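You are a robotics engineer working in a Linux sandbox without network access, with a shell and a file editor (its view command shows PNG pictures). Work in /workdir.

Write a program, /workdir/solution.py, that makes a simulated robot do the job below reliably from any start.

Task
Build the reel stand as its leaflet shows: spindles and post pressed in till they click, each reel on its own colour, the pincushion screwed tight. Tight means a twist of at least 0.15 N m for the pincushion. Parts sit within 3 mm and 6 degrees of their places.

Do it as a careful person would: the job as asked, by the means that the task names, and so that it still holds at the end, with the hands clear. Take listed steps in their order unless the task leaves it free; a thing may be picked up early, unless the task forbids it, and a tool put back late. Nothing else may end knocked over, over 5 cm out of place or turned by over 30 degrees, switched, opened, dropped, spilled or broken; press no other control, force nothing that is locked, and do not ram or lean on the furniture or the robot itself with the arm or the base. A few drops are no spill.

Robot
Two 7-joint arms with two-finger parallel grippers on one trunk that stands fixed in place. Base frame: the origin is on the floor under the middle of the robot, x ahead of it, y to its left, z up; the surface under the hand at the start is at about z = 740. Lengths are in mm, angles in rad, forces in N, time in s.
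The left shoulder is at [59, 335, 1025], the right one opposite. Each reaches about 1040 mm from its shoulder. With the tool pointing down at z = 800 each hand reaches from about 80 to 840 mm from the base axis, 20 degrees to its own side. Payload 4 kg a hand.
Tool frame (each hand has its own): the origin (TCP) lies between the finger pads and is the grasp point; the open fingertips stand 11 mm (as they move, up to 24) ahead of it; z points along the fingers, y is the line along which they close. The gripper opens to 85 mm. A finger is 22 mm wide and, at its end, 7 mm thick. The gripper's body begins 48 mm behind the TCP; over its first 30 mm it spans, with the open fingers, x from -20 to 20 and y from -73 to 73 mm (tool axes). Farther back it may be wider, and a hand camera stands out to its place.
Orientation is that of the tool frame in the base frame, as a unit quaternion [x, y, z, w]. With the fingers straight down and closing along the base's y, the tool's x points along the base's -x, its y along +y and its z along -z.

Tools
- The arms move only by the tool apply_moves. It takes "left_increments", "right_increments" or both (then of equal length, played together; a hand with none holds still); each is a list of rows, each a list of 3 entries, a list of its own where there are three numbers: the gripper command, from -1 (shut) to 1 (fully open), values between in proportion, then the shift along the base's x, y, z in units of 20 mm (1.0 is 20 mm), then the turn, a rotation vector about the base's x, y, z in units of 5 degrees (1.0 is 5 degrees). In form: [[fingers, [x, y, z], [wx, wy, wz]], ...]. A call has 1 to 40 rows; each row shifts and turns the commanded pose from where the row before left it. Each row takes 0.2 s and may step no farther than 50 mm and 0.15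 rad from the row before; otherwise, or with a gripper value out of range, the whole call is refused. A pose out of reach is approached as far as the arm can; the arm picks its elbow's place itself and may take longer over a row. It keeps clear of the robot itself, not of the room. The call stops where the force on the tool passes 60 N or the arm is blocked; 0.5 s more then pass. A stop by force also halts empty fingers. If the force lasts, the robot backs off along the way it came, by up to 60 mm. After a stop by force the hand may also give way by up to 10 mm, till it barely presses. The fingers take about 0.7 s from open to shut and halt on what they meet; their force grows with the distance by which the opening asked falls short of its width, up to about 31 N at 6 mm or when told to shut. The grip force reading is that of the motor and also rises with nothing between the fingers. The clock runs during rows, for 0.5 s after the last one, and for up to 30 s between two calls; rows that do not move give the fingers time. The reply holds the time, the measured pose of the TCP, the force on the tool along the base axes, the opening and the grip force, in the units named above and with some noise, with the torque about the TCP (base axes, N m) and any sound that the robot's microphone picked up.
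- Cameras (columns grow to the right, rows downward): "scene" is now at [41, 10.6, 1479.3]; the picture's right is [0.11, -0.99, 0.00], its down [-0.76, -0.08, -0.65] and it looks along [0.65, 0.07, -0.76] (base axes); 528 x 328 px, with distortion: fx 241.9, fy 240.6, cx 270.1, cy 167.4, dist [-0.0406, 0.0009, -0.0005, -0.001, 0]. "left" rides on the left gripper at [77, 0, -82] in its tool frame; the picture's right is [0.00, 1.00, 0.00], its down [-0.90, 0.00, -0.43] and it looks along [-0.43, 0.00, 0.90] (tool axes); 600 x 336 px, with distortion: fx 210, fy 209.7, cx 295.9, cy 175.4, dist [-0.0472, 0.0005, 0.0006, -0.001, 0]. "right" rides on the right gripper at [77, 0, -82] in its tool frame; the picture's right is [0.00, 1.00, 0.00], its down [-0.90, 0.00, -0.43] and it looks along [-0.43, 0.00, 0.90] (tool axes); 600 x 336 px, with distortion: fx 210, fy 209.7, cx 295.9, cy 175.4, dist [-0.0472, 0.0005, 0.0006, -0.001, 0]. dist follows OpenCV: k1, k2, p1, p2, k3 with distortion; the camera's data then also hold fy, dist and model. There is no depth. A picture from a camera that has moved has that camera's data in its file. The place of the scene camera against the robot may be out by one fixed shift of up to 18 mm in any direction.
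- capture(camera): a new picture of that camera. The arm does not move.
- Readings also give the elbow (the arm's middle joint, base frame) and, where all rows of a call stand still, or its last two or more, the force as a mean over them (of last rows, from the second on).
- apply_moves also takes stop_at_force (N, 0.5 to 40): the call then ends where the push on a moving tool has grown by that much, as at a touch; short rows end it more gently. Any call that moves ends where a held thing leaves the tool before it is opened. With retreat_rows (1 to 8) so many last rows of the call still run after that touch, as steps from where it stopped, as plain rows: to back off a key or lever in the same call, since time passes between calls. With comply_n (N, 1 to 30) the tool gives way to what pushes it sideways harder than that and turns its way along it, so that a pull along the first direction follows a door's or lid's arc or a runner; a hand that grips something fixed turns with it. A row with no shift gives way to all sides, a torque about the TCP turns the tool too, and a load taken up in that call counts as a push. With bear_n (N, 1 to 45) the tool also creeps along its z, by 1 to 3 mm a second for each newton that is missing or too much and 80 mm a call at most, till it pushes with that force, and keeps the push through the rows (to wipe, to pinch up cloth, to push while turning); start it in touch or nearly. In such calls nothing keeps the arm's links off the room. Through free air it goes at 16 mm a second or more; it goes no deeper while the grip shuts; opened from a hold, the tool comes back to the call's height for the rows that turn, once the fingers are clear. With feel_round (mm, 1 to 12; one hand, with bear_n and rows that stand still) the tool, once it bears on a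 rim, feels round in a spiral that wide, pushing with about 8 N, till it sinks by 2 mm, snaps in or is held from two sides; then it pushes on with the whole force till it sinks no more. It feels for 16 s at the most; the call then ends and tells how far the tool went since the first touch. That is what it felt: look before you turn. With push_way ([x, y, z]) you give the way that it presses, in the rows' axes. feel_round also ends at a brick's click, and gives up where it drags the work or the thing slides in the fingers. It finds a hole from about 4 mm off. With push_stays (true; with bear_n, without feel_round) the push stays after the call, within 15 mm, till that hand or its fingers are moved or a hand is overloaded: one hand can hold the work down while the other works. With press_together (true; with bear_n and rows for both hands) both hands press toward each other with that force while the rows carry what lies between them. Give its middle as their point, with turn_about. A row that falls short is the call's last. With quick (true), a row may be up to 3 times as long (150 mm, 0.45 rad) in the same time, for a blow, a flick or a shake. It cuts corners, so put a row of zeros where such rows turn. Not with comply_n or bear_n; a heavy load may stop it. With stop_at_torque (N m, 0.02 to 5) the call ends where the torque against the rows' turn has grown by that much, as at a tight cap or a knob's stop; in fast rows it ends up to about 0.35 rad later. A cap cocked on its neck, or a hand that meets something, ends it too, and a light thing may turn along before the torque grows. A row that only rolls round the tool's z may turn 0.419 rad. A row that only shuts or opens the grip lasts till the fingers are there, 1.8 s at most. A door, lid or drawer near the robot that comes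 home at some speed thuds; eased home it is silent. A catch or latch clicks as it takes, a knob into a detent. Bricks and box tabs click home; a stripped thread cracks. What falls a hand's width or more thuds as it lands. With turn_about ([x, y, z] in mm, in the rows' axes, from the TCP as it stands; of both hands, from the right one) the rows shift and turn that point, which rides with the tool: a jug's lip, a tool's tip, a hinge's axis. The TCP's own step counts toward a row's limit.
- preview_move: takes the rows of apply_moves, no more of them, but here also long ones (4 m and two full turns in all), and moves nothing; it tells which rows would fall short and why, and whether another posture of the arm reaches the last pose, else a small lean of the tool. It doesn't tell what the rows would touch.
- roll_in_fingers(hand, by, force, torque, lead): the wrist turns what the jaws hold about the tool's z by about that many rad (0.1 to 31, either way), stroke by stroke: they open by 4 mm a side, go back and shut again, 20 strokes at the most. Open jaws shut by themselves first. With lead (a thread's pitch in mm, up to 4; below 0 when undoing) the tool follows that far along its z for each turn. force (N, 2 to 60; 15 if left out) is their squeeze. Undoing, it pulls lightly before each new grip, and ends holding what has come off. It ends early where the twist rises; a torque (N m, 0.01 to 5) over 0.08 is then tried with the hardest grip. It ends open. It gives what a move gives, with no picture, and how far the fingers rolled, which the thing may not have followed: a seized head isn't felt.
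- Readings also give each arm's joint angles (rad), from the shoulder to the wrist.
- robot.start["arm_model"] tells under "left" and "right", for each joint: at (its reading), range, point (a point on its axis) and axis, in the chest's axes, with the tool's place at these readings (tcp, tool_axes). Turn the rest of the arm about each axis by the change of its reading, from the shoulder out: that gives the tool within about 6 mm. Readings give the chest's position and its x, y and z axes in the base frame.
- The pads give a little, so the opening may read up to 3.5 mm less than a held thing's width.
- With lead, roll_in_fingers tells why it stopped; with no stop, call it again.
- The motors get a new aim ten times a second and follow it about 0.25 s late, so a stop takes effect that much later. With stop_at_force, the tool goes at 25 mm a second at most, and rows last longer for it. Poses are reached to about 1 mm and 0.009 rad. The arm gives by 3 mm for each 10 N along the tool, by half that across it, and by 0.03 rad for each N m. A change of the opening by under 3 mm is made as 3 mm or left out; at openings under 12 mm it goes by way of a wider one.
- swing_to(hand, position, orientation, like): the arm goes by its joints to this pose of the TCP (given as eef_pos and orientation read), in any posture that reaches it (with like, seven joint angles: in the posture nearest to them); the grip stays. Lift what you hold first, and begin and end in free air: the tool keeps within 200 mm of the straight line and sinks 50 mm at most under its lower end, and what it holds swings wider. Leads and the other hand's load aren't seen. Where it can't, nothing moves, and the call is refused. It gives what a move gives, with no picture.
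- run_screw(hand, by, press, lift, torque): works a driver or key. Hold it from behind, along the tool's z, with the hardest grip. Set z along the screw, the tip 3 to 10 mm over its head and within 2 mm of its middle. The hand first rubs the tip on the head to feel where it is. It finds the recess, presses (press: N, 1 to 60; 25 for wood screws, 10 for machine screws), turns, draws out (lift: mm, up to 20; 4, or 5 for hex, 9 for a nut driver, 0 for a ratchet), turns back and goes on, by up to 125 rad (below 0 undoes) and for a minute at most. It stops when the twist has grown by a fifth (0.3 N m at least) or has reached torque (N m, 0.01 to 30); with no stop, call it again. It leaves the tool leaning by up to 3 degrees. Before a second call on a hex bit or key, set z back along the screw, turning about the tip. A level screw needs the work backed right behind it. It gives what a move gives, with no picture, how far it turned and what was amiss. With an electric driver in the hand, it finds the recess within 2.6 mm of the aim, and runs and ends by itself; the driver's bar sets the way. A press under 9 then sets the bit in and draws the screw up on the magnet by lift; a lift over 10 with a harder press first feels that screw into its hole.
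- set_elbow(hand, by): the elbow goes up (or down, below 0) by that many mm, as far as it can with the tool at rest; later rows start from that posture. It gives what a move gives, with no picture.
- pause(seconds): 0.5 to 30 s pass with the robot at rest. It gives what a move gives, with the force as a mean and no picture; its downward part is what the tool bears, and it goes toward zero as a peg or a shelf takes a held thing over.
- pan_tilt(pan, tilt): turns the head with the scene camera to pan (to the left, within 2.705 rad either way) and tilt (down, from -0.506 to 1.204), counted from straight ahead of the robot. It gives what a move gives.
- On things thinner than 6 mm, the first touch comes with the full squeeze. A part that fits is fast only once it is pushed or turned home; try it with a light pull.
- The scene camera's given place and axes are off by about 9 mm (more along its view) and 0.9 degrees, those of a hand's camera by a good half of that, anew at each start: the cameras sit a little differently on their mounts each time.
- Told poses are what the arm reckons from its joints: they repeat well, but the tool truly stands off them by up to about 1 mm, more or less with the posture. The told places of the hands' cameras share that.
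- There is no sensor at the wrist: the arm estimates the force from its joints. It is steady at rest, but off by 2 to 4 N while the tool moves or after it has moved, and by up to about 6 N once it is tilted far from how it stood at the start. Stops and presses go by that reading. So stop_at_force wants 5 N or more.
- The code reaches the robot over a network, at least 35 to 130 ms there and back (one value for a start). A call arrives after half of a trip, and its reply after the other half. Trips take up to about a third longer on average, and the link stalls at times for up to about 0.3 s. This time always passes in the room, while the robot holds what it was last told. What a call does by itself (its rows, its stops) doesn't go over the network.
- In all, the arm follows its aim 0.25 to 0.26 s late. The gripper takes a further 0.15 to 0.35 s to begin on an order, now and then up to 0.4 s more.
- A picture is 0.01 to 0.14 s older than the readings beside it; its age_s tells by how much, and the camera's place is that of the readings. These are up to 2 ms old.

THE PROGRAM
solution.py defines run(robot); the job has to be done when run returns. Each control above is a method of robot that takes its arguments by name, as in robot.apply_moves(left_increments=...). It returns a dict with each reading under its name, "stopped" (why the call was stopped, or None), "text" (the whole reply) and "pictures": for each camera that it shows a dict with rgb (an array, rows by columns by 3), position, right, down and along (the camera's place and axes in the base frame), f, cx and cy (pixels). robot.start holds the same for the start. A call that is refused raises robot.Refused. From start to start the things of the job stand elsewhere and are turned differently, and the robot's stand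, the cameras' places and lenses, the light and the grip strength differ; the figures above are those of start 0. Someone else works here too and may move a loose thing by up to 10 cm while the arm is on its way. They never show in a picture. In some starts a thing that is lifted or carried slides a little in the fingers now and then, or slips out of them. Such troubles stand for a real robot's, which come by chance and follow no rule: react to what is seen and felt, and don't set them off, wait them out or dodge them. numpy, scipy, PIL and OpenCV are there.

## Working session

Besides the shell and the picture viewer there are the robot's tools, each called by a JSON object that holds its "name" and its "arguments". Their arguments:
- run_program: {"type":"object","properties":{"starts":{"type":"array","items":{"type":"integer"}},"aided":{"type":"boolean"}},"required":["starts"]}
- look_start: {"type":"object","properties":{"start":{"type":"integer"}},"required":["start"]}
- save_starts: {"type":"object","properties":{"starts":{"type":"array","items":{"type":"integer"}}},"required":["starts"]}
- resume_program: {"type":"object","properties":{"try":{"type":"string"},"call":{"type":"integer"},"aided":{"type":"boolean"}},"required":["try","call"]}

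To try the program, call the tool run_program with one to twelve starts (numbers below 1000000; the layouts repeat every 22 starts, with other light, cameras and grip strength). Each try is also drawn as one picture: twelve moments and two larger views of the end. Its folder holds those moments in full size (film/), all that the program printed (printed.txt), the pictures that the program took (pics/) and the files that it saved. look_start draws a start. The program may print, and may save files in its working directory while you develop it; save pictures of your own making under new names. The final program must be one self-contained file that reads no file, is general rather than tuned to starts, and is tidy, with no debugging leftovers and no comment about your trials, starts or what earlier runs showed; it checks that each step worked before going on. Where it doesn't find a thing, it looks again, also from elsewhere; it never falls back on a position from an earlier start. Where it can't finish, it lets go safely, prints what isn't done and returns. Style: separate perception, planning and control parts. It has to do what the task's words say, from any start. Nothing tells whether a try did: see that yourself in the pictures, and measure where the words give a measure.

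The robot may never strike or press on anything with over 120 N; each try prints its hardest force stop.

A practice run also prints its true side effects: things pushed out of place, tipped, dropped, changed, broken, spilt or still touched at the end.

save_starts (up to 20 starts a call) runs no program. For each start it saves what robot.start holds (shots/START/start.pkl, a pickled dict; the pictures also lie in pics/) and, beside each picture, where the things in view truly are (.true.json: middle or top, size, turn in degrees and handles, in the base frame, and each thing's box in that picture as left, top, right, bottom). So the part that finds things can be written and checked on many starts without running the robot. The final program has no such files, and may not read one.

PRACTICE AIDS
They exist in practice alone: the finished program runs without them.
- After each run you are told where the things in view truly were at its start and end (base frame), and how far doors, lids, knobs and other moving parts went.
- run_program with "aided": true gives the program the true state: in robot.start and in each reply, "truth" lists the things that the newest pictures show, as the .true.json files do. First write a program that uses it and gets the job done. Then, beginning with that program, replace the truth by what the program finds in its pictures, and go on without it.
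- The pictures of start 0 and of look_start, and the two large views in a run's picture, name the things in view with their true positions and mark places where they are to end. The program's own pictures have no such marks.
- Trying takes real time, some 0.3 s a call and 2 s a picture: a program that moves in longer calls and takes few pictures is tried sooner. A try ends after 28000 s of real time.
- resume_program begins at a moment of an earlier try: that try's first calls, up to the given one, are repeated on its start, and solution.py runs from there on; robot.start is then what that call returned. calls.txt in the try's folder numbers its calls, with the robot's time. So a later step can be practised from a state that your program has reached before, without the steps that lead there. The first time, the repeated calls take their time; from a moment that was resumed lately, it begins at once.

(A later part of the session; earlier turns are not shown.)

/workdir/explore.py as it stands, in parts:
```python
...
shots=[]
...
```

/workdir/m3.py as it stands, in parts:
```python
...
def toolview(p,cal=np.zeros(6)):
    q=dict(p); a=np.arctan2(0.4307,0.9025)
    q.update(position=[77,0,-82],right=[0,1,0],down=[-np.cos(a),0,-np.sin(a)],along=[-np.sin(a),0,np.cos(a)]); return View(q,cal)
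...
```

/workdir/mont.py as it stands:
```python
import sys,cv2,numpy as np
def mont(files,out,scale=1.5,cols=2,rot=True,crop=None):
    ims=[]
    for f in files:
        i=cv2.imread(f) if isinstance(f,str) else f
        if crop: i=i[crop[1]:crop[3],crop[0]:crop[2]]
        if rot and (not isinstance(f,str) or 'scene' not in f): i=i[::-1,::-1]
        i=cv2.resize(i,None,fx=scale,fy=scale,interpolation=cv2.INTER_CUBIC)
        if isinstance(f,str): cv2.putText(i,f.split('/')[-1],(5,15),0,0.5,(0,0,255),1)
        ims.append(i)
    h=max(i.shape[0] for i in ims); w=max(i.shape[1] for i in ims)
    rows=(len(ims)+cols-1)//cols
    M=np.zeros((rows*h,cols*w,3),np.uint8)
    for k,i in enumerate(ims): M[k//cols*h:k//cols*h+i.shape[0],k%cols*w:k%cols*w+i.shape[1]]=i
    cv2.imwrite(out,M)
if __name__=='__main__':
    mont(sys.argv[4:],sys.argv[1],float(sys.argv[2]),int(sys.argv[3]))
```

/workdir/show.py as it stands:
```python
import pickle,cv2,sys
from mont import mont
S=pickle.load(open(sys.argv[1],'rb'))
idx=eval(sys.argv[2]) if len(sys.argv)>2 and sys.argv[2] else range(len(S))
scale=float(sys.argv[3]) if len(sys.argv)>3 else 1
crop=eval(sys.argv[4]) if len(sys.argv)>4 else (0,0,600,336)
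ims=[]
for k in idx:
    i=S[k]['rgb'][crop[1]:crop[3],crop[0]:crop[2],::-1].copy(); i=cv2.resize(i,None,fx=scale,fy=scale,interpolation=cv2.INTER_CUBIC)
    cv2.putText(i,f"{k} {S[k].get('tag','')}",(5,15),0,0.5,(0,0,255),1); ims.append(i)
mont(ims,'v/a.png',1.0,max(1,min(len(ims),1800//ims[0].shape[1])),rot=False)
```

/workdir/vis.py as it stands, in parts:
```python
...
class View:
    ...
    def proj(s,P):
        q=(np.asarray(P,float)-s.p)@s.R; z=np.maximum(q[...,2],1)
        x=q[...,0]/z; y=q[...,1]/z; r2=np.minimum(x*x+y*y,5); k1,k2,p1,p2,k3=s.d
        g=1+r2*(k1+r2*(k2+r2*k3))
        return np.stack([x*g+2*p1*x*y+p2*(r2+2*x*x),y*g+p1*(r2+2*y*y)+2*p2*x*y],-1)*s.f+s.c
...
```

View /workdir/v/a.png

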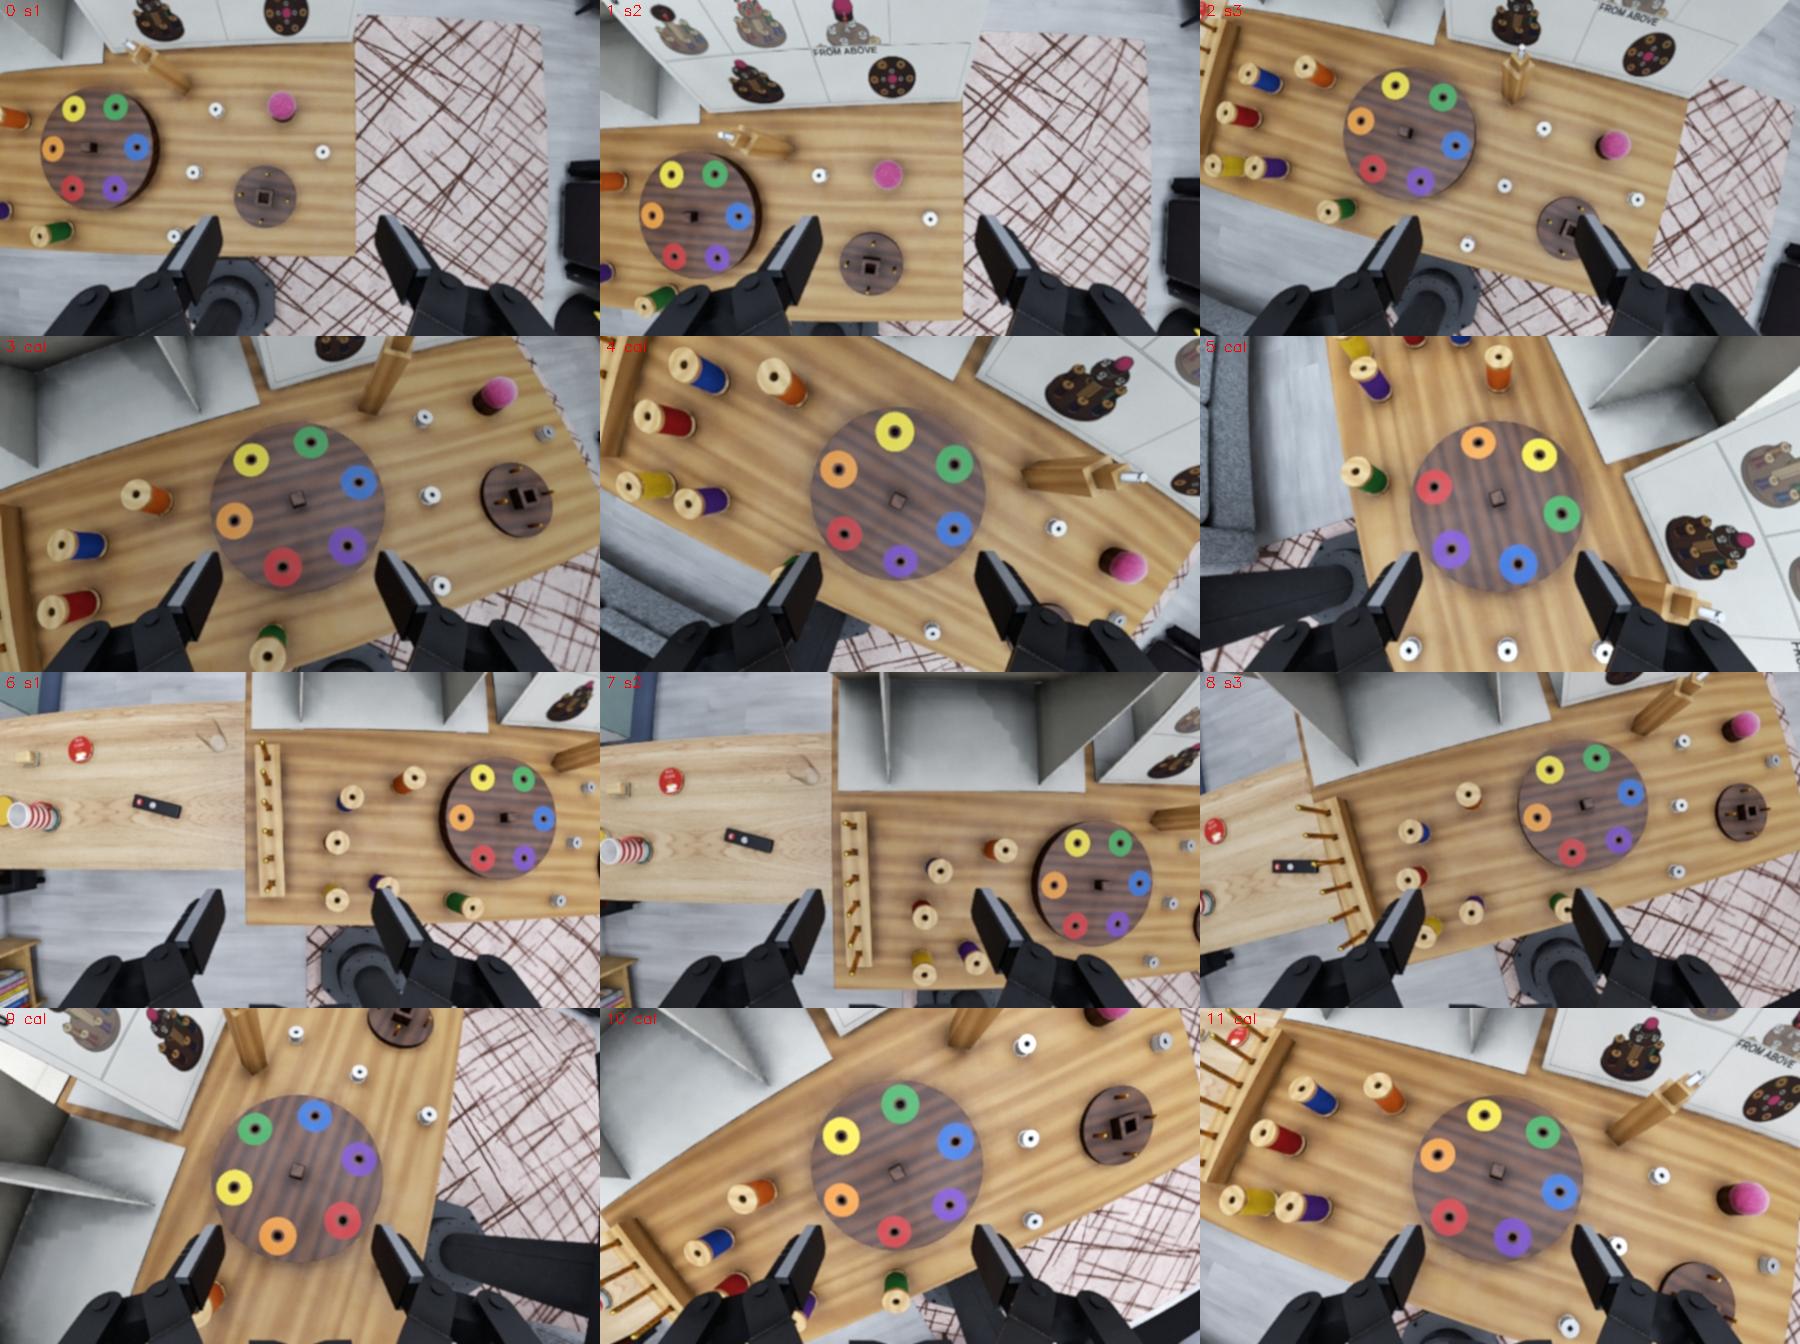

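View /workdir/start0/pics/000_scene.png

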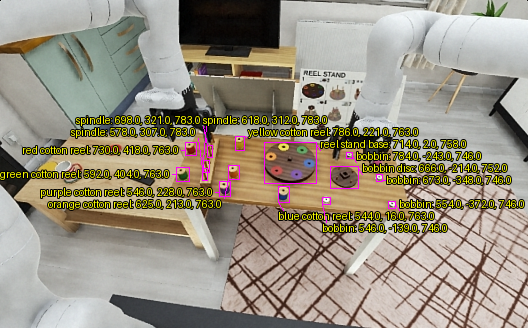

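```bash
cd /workdir && python -c "
import pickle
for r in ['006','007','008']:
    S=pickle.load(open('runs/%s_start0/shots.pkl'%r,'rb'))
    print(r,[(i,s['tag'],round(s['width'])) for i,s in enumerate(S)])
"; python show.py runs/008_start0/shots.pkl "" 1.2 "(150,60,450,336)"
```

```text
006 [(0, 'pre', 30), (1, 'at', 30), (2, 'closed', 8), (3, 'lifted', 8), (4, 'over', 8), (5, 'near', 8), (6, 'in', 8), (7, 'after', 30)]
007 [(0, 'probed', 8), (1, 'in', 8), (2, 'after', 30), (3, 'reel pre', 60), (4, 'reel at', 60), (5, 'reel closed', 36), (6, 'reel up', 36), (7, 'reel over', 36), (8, 'reel down', 36), (9, 'after', 50)]
008 [(0, 'post pre', 51), (1, 'post at', 51), (2, 'post closed', 28), (3, 'post near', 28), (4, 'post in', 28), (5, 'post done', 50), (6, 'disc pre', 38), (7, 'disc at', 38), (8, 'disc closed', 28), (9, 'disc over', 28), (10, 'disc near', 28), (11, 'disc in', 28), (12, 'disc done', 38), (13, 'bob pre', 38), (14, 'bob closed', 20), (15, 'bob over', 20), (16, 'bob in', 20), (17, 'bob done', 30), (18, 'pc pre', 64), (19, 'pc closed', 44), (20, 'pc over', 44), (21, 'pc on', 44)]
```

View /workdir/v/a.png

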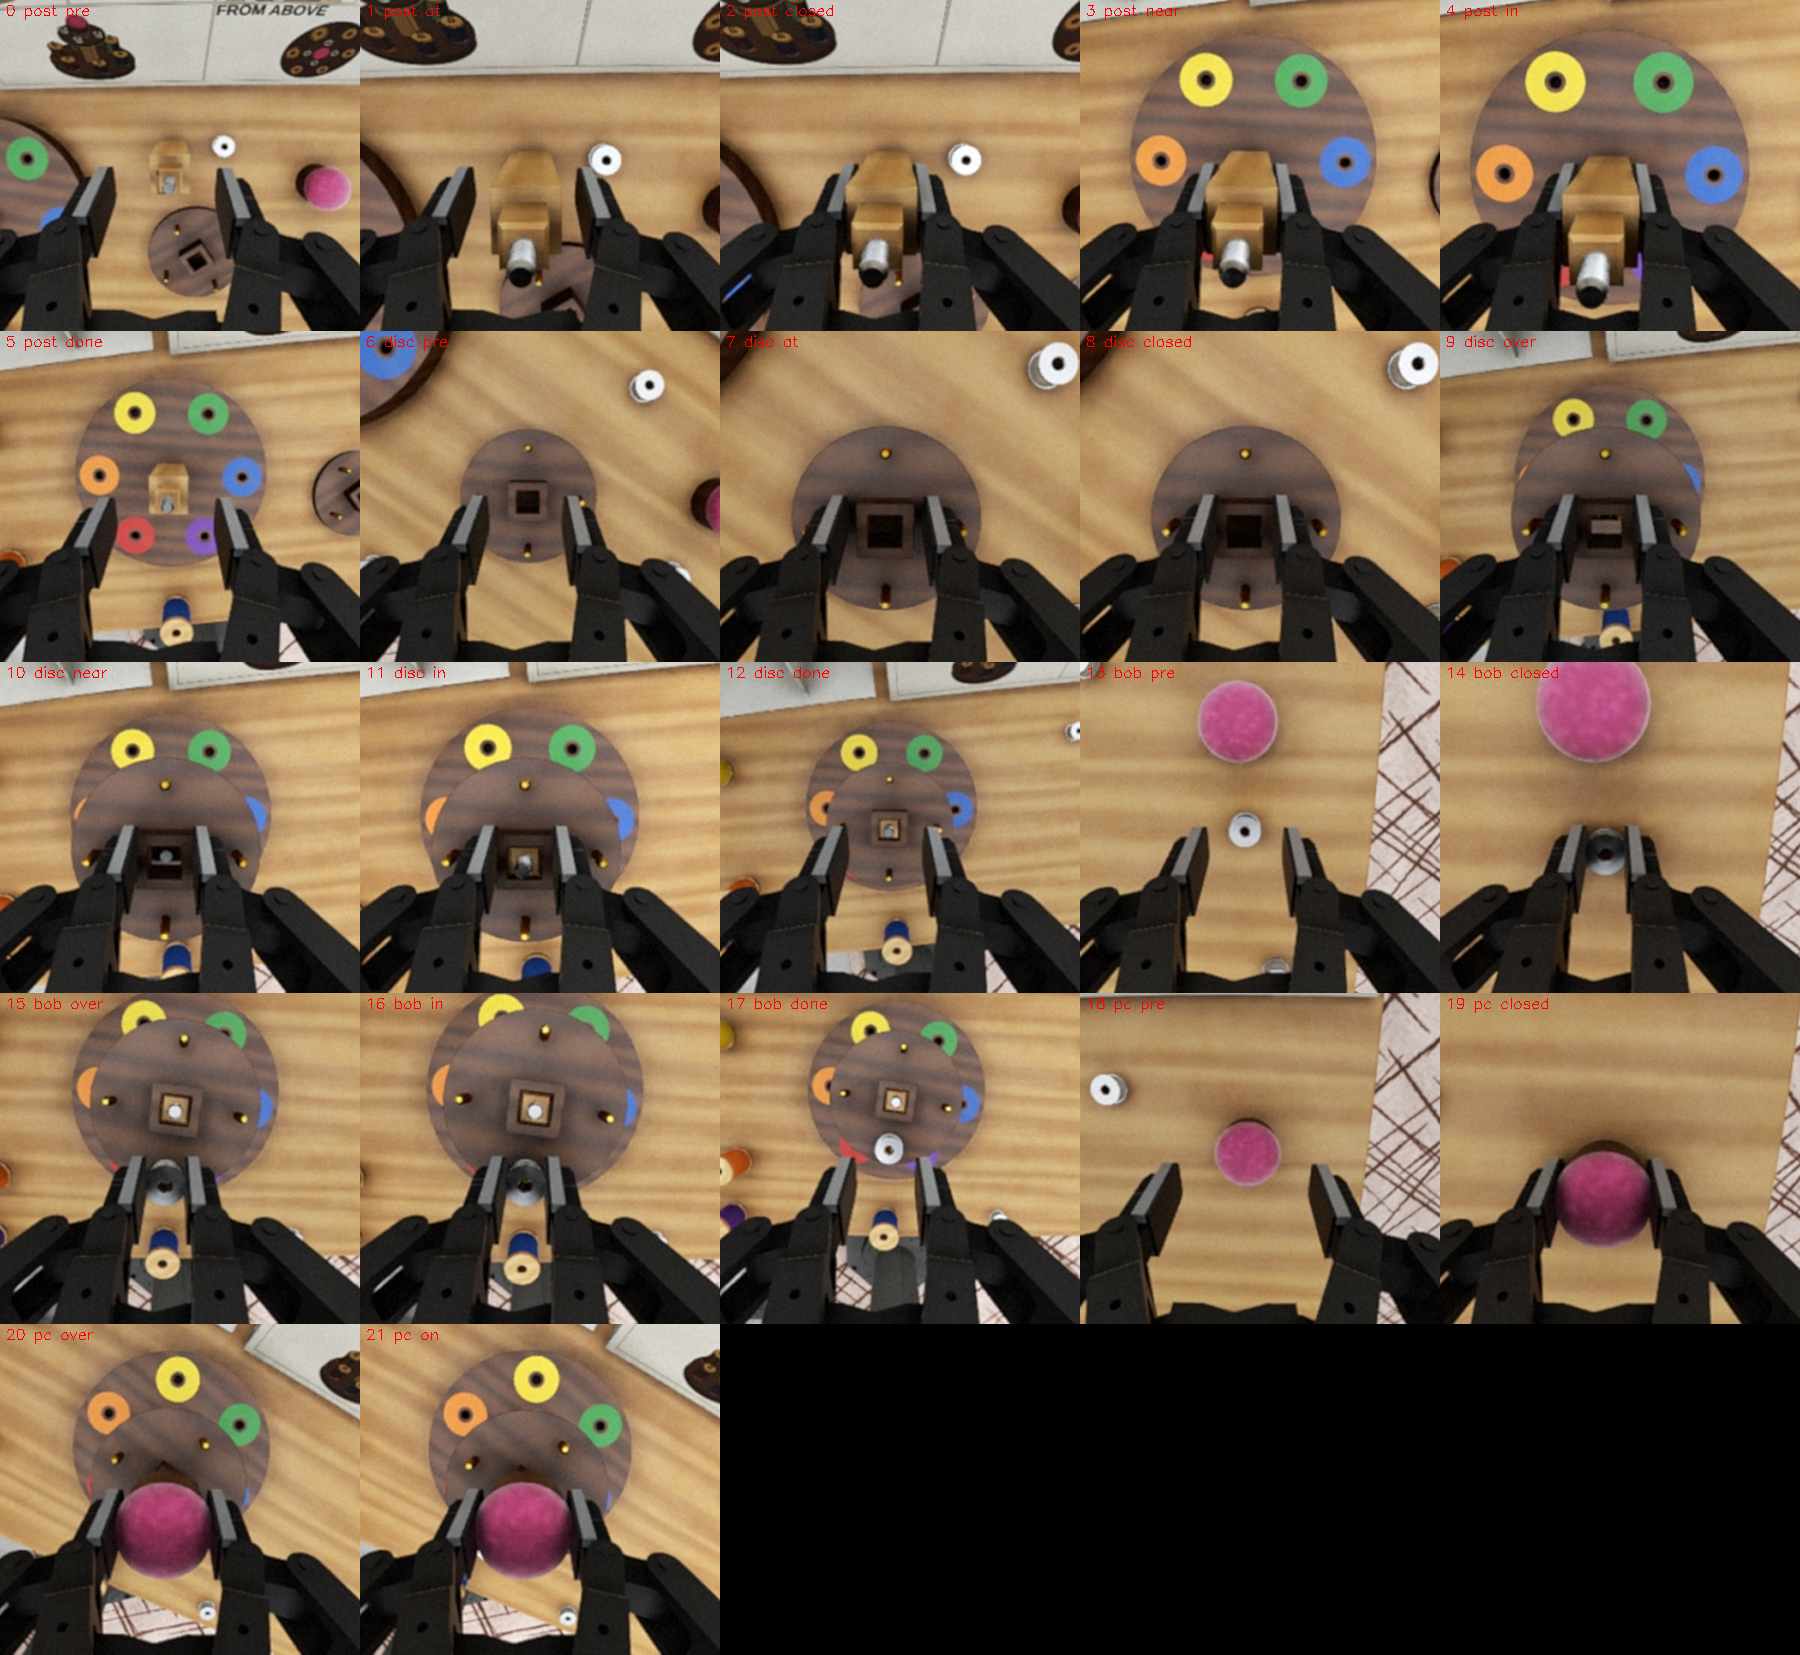

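```bash
cd /workdir && python - <<'E'
import pickle,cv2
from mont import mont
S=pickle.load(open('runs/006_start0/shots.pkl','rb'))+pickle.load(open('runs/007_start0/shots.pkl','rb'))
ims=[]
for k in [0,1,2,3,4,5,6,11,12,13,14,15]:
    i=S[k]['rgb'][110:336,200:400,::-1].copy(); i=cv2.resize(i,None,fx=2.2,fy=2.2,interpolation=cv2.INTER_CUBIC)
    cv2.putText(i,f"{k} {S[k].get('tag','')}",(5,15),0,0.5,(0,0,255),1); ims.append(i)
mont(ims,'v/a.png',1.0,4,rot=False)
E
```

```text
(no output)
```

View /workdir/v/a.png

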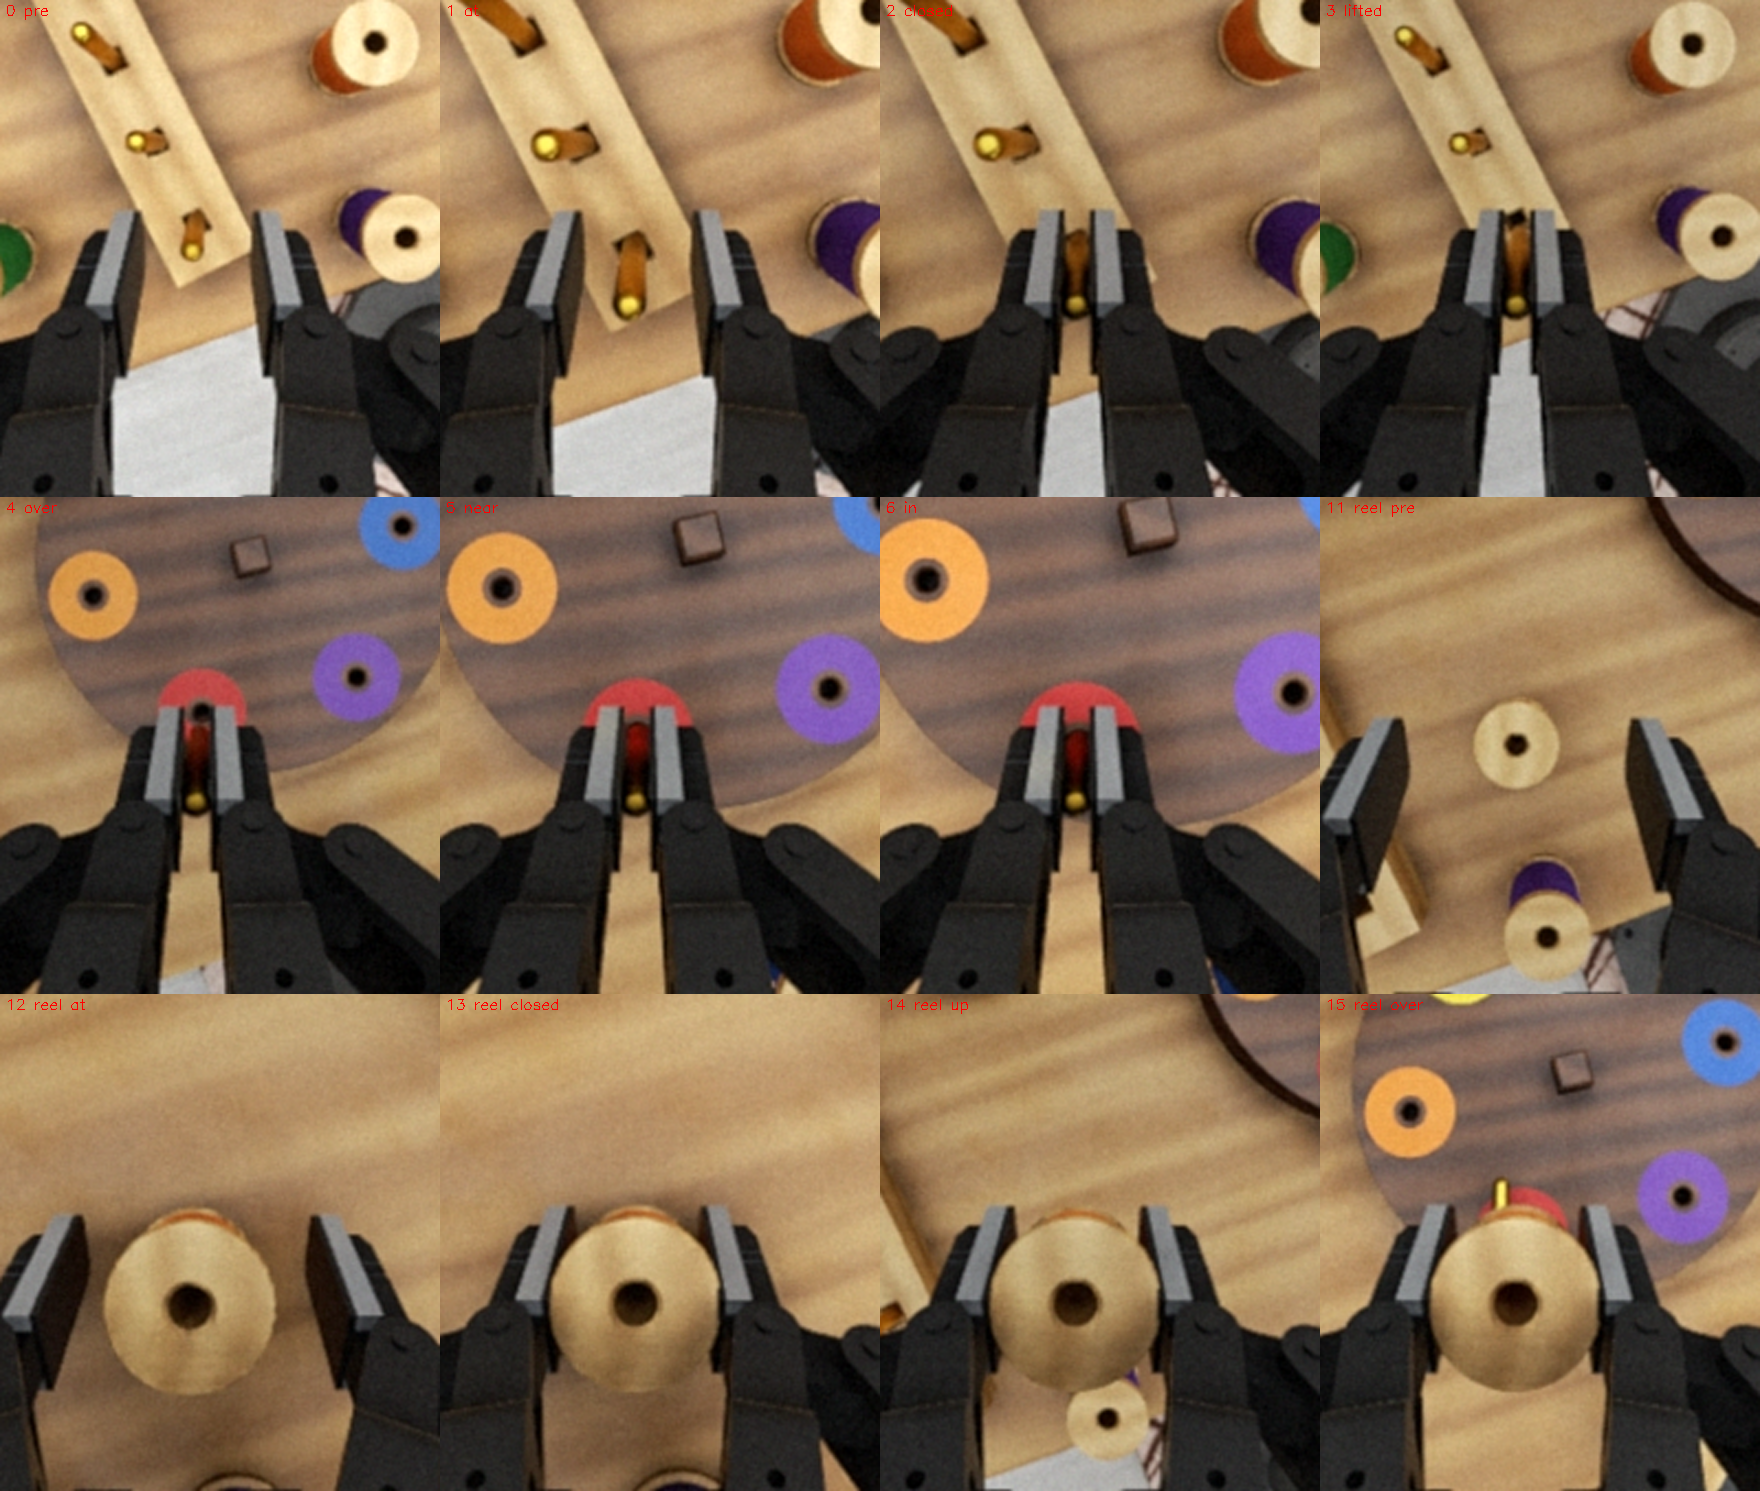

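```bash
cd /workdir && ls runs/012_start1 runs/012_start1/pics | head -30; head -c 1500 runs/012_start1/calls.txt; cat runs/012_start1/pics/$(ls runs/012_start1/pics | grep json | head -1) | head -c 600; python - <<'E'
import pickle
s=pickle.load(open('shots/0/start.pkl','rb'))
print(s.keys())
for j in s['arm_model']['left']['joints'] if 'joints' in s['arm_model']['left'] else [s['arm_model']['left']]: print(j)
import json,glob
for k in range(22):
    s=pickle.load(open(f'shots/{k}/start.pkl','rb'))
    t=json.load(open(glob.glob(f'shots/{k}/**/*scene.true.json',recursive=True)[0]))
    t=t['things'] if isinstance(t,dict) and 'things' in t else t
    b=[x for x in t if x['name']=='reel stand base'][0]
    print(k,b['centre'],b['yaw'],s['chest position'],s['left_eef_pos'],s['right_eef_pos'],[x['yaw'] for x in t if x['name']=='spindle'][:1])
E
```

```text
runs/012_start1:
calls.txt
film
film.png
pics
printed.txt
shots.pkl
solution.py

runs/012_start1/pics:
000_left.json
000_left.png
000_right.json
000_right.png
000_scene.json
000_scene.png
005_right.json
005_right.png
007_right.json
007_right.png
009_right.json
009_right.png
012_right.json
012_right.png
014_right.json
014_right.png
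016_right.json
016_right.png
019_left.json
019_left.png
1 7.8 s swing_to
2 15.6 s swing_to
3 15.8 s capture
4 17.1 s apply_moves
5 17.2 s capture
6 18.8 s apply_moves
7 18.9 s capture
8 20.7 s apply_moves
9 20.8 s capture
10 22.8 s apply_moves
11 22.9 s capture
12 24.9 s apply_moves
13 25.1 s capture
14 28.4 s apply_moves
15 28.6 s capture
16 29.9 s apply_moves
17 30.0 s capture
18 31.6 s apply_moves
19 31.8 s capture
20 34.0 s apply_moves
21 34.1 s capture
22 36.2 s apply_moves
23 36.3 s capture
24 38.5 s apply_moves
25 38.6 s capture
26 41.4 s apply_moves
27 43.8 s apply_moves
28 43.9 s capture
29 46.3 s apply_moves
30 47.5 s apply_moves
31 49.5 s apply_moves
32 50.9 s apply_moves
33 53.0 s apply_moves
34 54.8 s apply_moves
35 56.4 s apply_moves
36 57.8 s apply_moves
37 59.8 s apply_moves
38 60.8 s apply_moves
39 60.9 s capture
40 63.3 s apply_moves
41 65.2 s apply_moves
42 67.2 s apply_moves
43 69.3 s apply_moves
44 70.8 s apply_moves
45 72.4 s apply_moves
46 74.0 s apply_moves
47 76.2 s apply_moves
48 77.5 s apply_moves
49 79.1 s apply_moves
50 79.4 s capture
51 81.0 s apply_moves
52 83.0 s apply_moves
53 84.2 s apply_moves
54 86.4 s apply_moves
55 88.5 s apply_moves
56 91.0 s apply_moves
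57 92.6 s apply_moves
58 93.8 s apply_moves
59 95.0 s apply_moves
60 97.3 s apply_moves
61 97.5 s capture
62 99.4 s apply_moves
63 100.8 s apply_moves
64 101.8 s apply_moves
65 103.7 s apply_moves
66 105.5 s apply_moves
67 106.7 s apply_moves
68 108.4 s apply_moves
69 109.6 s apply_moves
70 110.6 s apply_moves
71 111.8 s apply_moves
72 111.9 {"position": [379.3, 295.3, 1114.6], "right": [0.0006, 1.0, 0.0008], "down": [0.9027, -0.001, 0.4302], "along": [0.4302, 0.0004, -0.9027], "f": 210.0, "cx": 295.9, "cy": 175.4, "fy": 209.7, "dist": [-0.0472, 0.0005, 0.0006, -0.001, 0], "model": "radial", "age_s": 0.014}dict_keys(['stopped', 'text', 't', 'left_eef_pos', 'left_orientation', 'left_ft_force', 'left_torque', 'left_gripper_width', 'left_grasp_force', 'left_joint angles', 'left_elbow', 'right_eef_pos', 'right_orientation', 'right_ft_force', 'right_torque', 'right_gripper_width', 'right_grasp_force', 'right_joint angles', 'right_elbow', 'chest position', 'chest axes', 'head pan, tilt', 'pictures', 'arm_model'])
{'at': [-0.13998, 0.30561, -0.42377, 1.457, 0.12654, 1.40324, 2.8489], 'range': [[-3.05433, 3.05433], [-2.19911, 2.19911], [-3.05433, 3.05433], [0.03491, 2.53073], [-3.05433, 3.05433], [-2.04204, 2.04204], [-3.05433, 3.05433]], 'point': [[60.0, 330.0, -128.4], [59.3, 335.3, 0.0], [121.1, 350.5, 200.6], [182.1, 353.2, 402.0], [377.6, 288.9, 368.6], [477.8, 259.1, 351.2], [478.2, 259.0, 183.8]], 'axis': [[0.0, 0.0, -1.0], [-0.1396, 0.9902, 0.0], [0.298, 0.042, 0.9536], [0.2611, 0.9573, -0.1238], [0.9461, -0.2792, -0.1642], [0.2832, 0.9591, 0.0007], [0.0027, 0.0, -1.0]], 'slides': [False, False, False, False, False, False, False], 'tcp': [478.6, 259.0, 41.7], 'tool_axes': [[-1.0, -0.0055, -0.0027], [-0.0055, 1.0, -0.0001], [0.0027, 0.0, -1.0]]}
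0 [714.0, 2.0, 758.0] -97.0 [-0.0, 0.1, 1024.8] [478.5, 258.9, 1066.4] [517.5, -165.5, 1006.5] [-83.0]
1 [700.0, 0.0, 758.0] -90.0 [-0.0, -0.2, 1024.8] [456.8, 294.9, 1032.8] [435.7, -147.2, 1059.6] [-88.0]
2 [704.0, -73.0, 758.0] 94.0 [-0.0, -0.1, 1024.8] [481.6, 251.3, 998.8] [512.7, -179.9, 1030.9] [-97.0]
3 [706.0, -1.0, 758.0] -87.0 [0.0, 0.1, 1024.9] [513.1, 341.8, 990.3] [434.1, -151.3, 1087.0] [-92.0]
4 [728.0, -97.0, 758.0] -90.0 [0.1, -0.2, 1024.7] [543.7, 312.5, 984.0] [504.6, -201.7, 1012.9] [-81.0]
5 [719.0, 14.0, 758.0] -83.0 [0.1, -0.1, 1024.8] [486.7, 241.4, 1057.6] [438.1, -139.0, 1061.9] [-90.0]
6 [691.0, 108.0, 758.0] -13.0 [-0.0, -0.1, 1024.8] [528.2, 498.1, 994.3] [374.3, -39.1, 1051.1] [-92.0]
7 [704.0, -12.0, 758.0] -91.0 [-0.1, -0.1, 1024.8] [517.5, 388.0, 1035.8] [526.6, -132.5, 992.1] [-91.0]
8 [704.0, -10.0, 758.0] -83.0 [-0.1, -0.0, 1024.7] [504.8, 373.1, 1066.9] [454.6, -69.6, 1077.3] [-90.0]
9 [694.0, 39.0, 758.0] 175.0 [0.3, 0.1, 1024.9] [437.6, 424.7, 1061.8] [374.4, -37.1, 1012.6] [-91.0]
10 [638.0, -46.0, 758.0] -86.0 [0.1, 0.0, 1024.7] [464.7, 281.3, 1057.0] [519.1, -160.6, 986.8] [-91.0]
11 [717.0, 83.0, 758.0] 180.0 [0.1, -0.1, 1024.8] [499.1, 380.8, 1025.7] [536.0, -89.1, 1005.7] [-90.0]
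12 [713.0, -68.0, 758.0] -95.0 [0.0, 0.0, 1024.8] [501.4, 300.1, 1060.4] [437.4, -140.8, 1078.4] [-90.0]
13 [701.0, 84.0, 758.0] -89.0 [0.1, -0.3, 1025.0] [481.7, 400.0, 1029.2] [376.4, -12.4, 1050.1] [-97.0]
14 [684.0, 26.0, 758.0] 174.0 [0.0, -0.1, 1024.8] [504.5, 373.0, 1019.6] [451.6, -85.4, 1052.1] [-90.0]
15 [687.0, -16.0, 758.0] -94.0 [0.0, -0.0, 1024.9] [485.2, 244.3, 1051.3] [510.1, -188.4, 999.3] [-90.0]
16 [711.0, -46.0, 758.0] -87.0 [-0.2, 0.1, 1024.9] [532.3, 332.4, 1010.8] [451.4, -86.2, 1077.7] [-99.0]
17 [689.0, -23.0, 758.0] 172.0 [-0.1, -0.1, 1024.8] [520.4, 393.8, 1021.7] [522.9, -147.4, 1028.8] [-89.0]
18 [627.0, -54.0, 758.0] 91.0 [0.0, -0.1, 1024.9] [368.4, 688.7, 986.9] [427.8, -169.1, 1073.0] [-86.0]
19 [729.0, -118.0, 758.0] -93.0 [-0.1, -0.1, 1024.9] [490.9, 232.3, 1026.3] [430.6, -160.7, 1085.0] [-88.0]
20 [719.0, 61.0, 758.0] -85.0 [0.0, -0.0, 1024.6] [481.7, 250.9, 1067.8] [455.0, -71.4, 1069.5] [-90.0]
21 [704.0, -13.0, 758.0] -89.0 [-0.1, 0.0, 1024.7] [530.9, 333.0, 1013.1] [521.1, -154.3, 1039.3] [-90.0]
```

```bash
mkdir -p /workdir/src && cd /workdir && cat > src/a_model.py <<'E'
"""Builds the reel stand: spindles, reels, post, bobbin disc, bobbins, pincushion.

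Lengths are in mm and angles in degrees unless a name says otherwise. The file has four parts:
the shapes of things and hands, perception, planning and control.
"""
from dataclasses import dataclass, field, replace
from itertools import product

import cv2
import numpy as np
from scipy import ndimage
from scipy.optimize import least_squares, linear_sum_assignment
from scipy.spatial.transform import Rotation

# ======================================================================================
# Shapes
# ======================================================================================

UP = np.array([0.0, 0.0, 1.0])
TABLE_Z = 740.0
BASE_TOP = 22.0
HOLE_CIRCLE = 78.0
PIN_CIRCLE = 38.0
RACK_TOP = 26.0
RACK_FLOOR = 6.0
RACK_PITCH = 40.0
SPINDLE_LENGTH = 75.0
REEL_HEIGHT = 46.0
POST_SHOULDER = 95.0
POST_NECK = 115.0
POST_HEIGHT = 129.0
DISC_PLATE = 8.0
DISC_HEIGHT = 23.5
BOBBIN_HEIGHT = 11.5
CUSHION_RIM = 24.0
CUSHION_HEIGHT = 40.0


def heading(angle):
    """Level unit vector(s) at that angle from the x axis."""
    angle = np.radians(angle)
    return np.stack([np.cos(angle), np.sin(angle), np.zeros_like(angle)], -1)


def turn(angle):
    return Rotation.from_euler("z", angle, degrees=True)


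def wrap(angle, period=360.0):
    return (angle + period / 2) % period - period / 2


@dataclass(frozen=True)
class Pose:
    pos: np.ndarray
    rot: Rotation = field(default_factory=Rotation.identity)

    def __call__(self, points):
        return np.asarray(points, float) @ self.rot.as_matrix().T + self.pos

    def __mul__(self, other):
        return Pose(self(other.pos), self.rot * other.rot)

    def inv(self):
        return Pose(-self.rot.inv().apply(self.pos), self.rot.inv())

    def shifted(self, by):
        return Pose(self.pos + by, self.rot)

    def turned(self, rot, about):
        return Pose(about + rot.apply(self.pos - about), rot * self.rot)

    @property
    def yaw(self):
        x_axis = self.rot.apply([1, 0, 0])
        return np.degrees(np.arctan2(x_axis[1], x_axis[0]))

    @property
    def tilt(self):
        return np.degrees(np.arccos(np.clip(self.rot.apply(UP)[2], -1, 1)))


def upright(pos, yaw=0.0):
    return Pose(np.array(pos, float), turn(yaw))


@dataclass(frozen=True)
class Solid:
    """An upright cylinder (one half width) or box (two) in a thing's own frame."""
    half: tuple
    low: float
    high: float
    at: tuple = (0.0, 0.0)

    def distance(self, points):
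        flat = np.abs(points[..., :2] - self.at)
        if len(self.half) == 1:
            flat = np.linalg.norm(flat, axis=-1, keepdims=True)
        height = np.maximum(self.low - points[..., 2:], points[..., 2:] - self.high)
        out = np.concatenate([flat - self.half, height], -1)
        return np.linalg.norm(np.maximum(out, 0), axis=-1) + np.minimum(out.max(-1), 0)


PINS = PIN_CIRCLE * heading(np.arange(4) * 90.0)
HOLES = HOLE_CIRCLE * heading(np.arange(6) * 60.0)
SOLIDS = {
    "base": [Solid((105,), 0, BASE_TOP), Solid((8, 8), BASE_TOP, BASE_TOP + 15)],
    "rack": [Solid((125, 18), 0, RACK_TOP)],
    "spindle": [Solid((4,), 0, SPINDLE_LENGTH)],
    "reel": [Solid((18,), 0, REEL_HEIGHT)],
    "post": [Solid((14, 14), 0, POST_SHOULDER), Solid((8, 8), POST_SHOULDER, POST_NECK),
             Solid((4,), POST_NECK, POST_HEIGHT)],
    "disc": [Solid((52,), 0, DISC_PLATE), Solid((14, 14), DISC_PLATE, DISC_HEIGHT)]
            + [Solid((2.5,), DISC_PLATE, DISC_HEIGHT, tuple(pin[:2])) for pin in PINS],
    "bobbin": [Solid((10.5,), 0, BOBBIN_HEIGHT)],
    "cushion": [Solid((22,), 0, CUSHION_RIM), Solid((18,), CUSHION_RIM, CUSHION_HEIGHT)],
}


@dataclass(eq=False)
class Thing:
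    """A part; the origin of its pose is the middle of its foot."""
    kind: str
    pose: Pose
    colour: int = -1

    def distance(self, points):
        local = self.pose.inv()(points)
        return np.min([solid.distance(local) for solid in SOLIDS[self.kind]], 0)

    @property
    def height(self):
        return max(solid.high for solid in SOLIDS[self.kind])

    @property
    def radius(self):
        return np.linalg.norm(SOLIDS[self.kind][0].half)


def finger_advance(opening):
    """How far the fingers stand ahead of their fully open place."""
    return min(13.3, np.sqrt(57.15 ** 2 - (opening / 2 - 4.9) ** 2) - 43.05)


def block(front, back, steps):
    """Points filling a block between two faces (half width in x, least y, most y, z)."""
    u, v, w = np.meshgrid(np.linspace(-1, 1, steps[0]), np.linspace(0, 1, steps[1]),
                          np.linspace(0, 1, steps[2]))
    half, y0, y1, z = (np.outer(1 - w.ravel(), front) + np.outer(w.ravel(), back)).T
    return np.stack([u.ravel() * half, y0 + v.ravel() * (y1 - y0), z], -1)


def finger_blocks(opening):
    """The links of both fingers as clouds of points in the tool frame."""
    y, z = opening / 2, finger_advance(opening)
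    links = [block((11, y, y + 7.5, z + 11), (11, y, y + 7.5, z - 27), (5, 2, 7)),
             block((8, y + 7, y + 13, z + 1), (8, y + 7, y + 15, z - 22), (3, 2, 4)),
             block((14, y + 1, y + 16, z - 20), (14, y + 1, y + 32, z - 42), (4, 4, 4)),
             block((20, y, y + 14, z - 27), (20, 6, 22, -80), (5, 3, 7)),
             block((14, y + 14, y + 32, z - 36), (14, 48, 72, -85), (4, 3, 6))]
    return [link * [1, side, 1] for link in links for side in (1, -1)]


def hand_points(opening):
    """Fingers, palm, wrist and camera as one cloud of points in the tool frame."""
    palm = block((20, -40, 40, -50), (38, -45, 45, -90), (5, 7, 4))
    wrist = block((42, -42, 42, -90), (45, -45, 45, -200), (5, 5, 6))
    camera = block((18, -25, 25, -72), (18, -25, 25, -110), (3, 4, 3)) + [80, 0, 0]
    return np.vstack(finger_blocks(opening) + [palm, wrist, camera])


E
cat > t1.py <<'E'
import pickle,cv2,sys
exec(open('src/a_model.py').read())
from m3 import toolview
from mont import mont
S=pickle.load(open('runs/008_start0/shots.pkl','rb')); S2=pickle.load(open('runs/005_start0/shots3.pkl','rb'))
S3=pickle.load(open('runs/006_start0/shots.pkl','rb'))
ims=[]
for p in [S2[22],S[18],S[14],S3[3]]:
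    v=toolview(p,np.load(f"cal0_{p['cam']}.npy")); k=3; w=p.get('width',85)
    im=cv2.resize((255*(p['rgb'][170:,:,::-1]/255.)**0.5).astype(np.uint8),None,fx=k,fy=k,interpolation=cv2.INTER_CUBIC)
    for b in finger_blocks(w)[::2]:
        px=(v.proj(b)-[0,170]+0.5)*k-0.5
        cv2.polylines(im,[cv2.convexHull(px.astype(np.int32))],True,(0,0,255),1)
    ims.append(im)
mont(ims,'v/a.png',0.85,1,rot=False)
E
python t1.py
```

```text
(no output)
```

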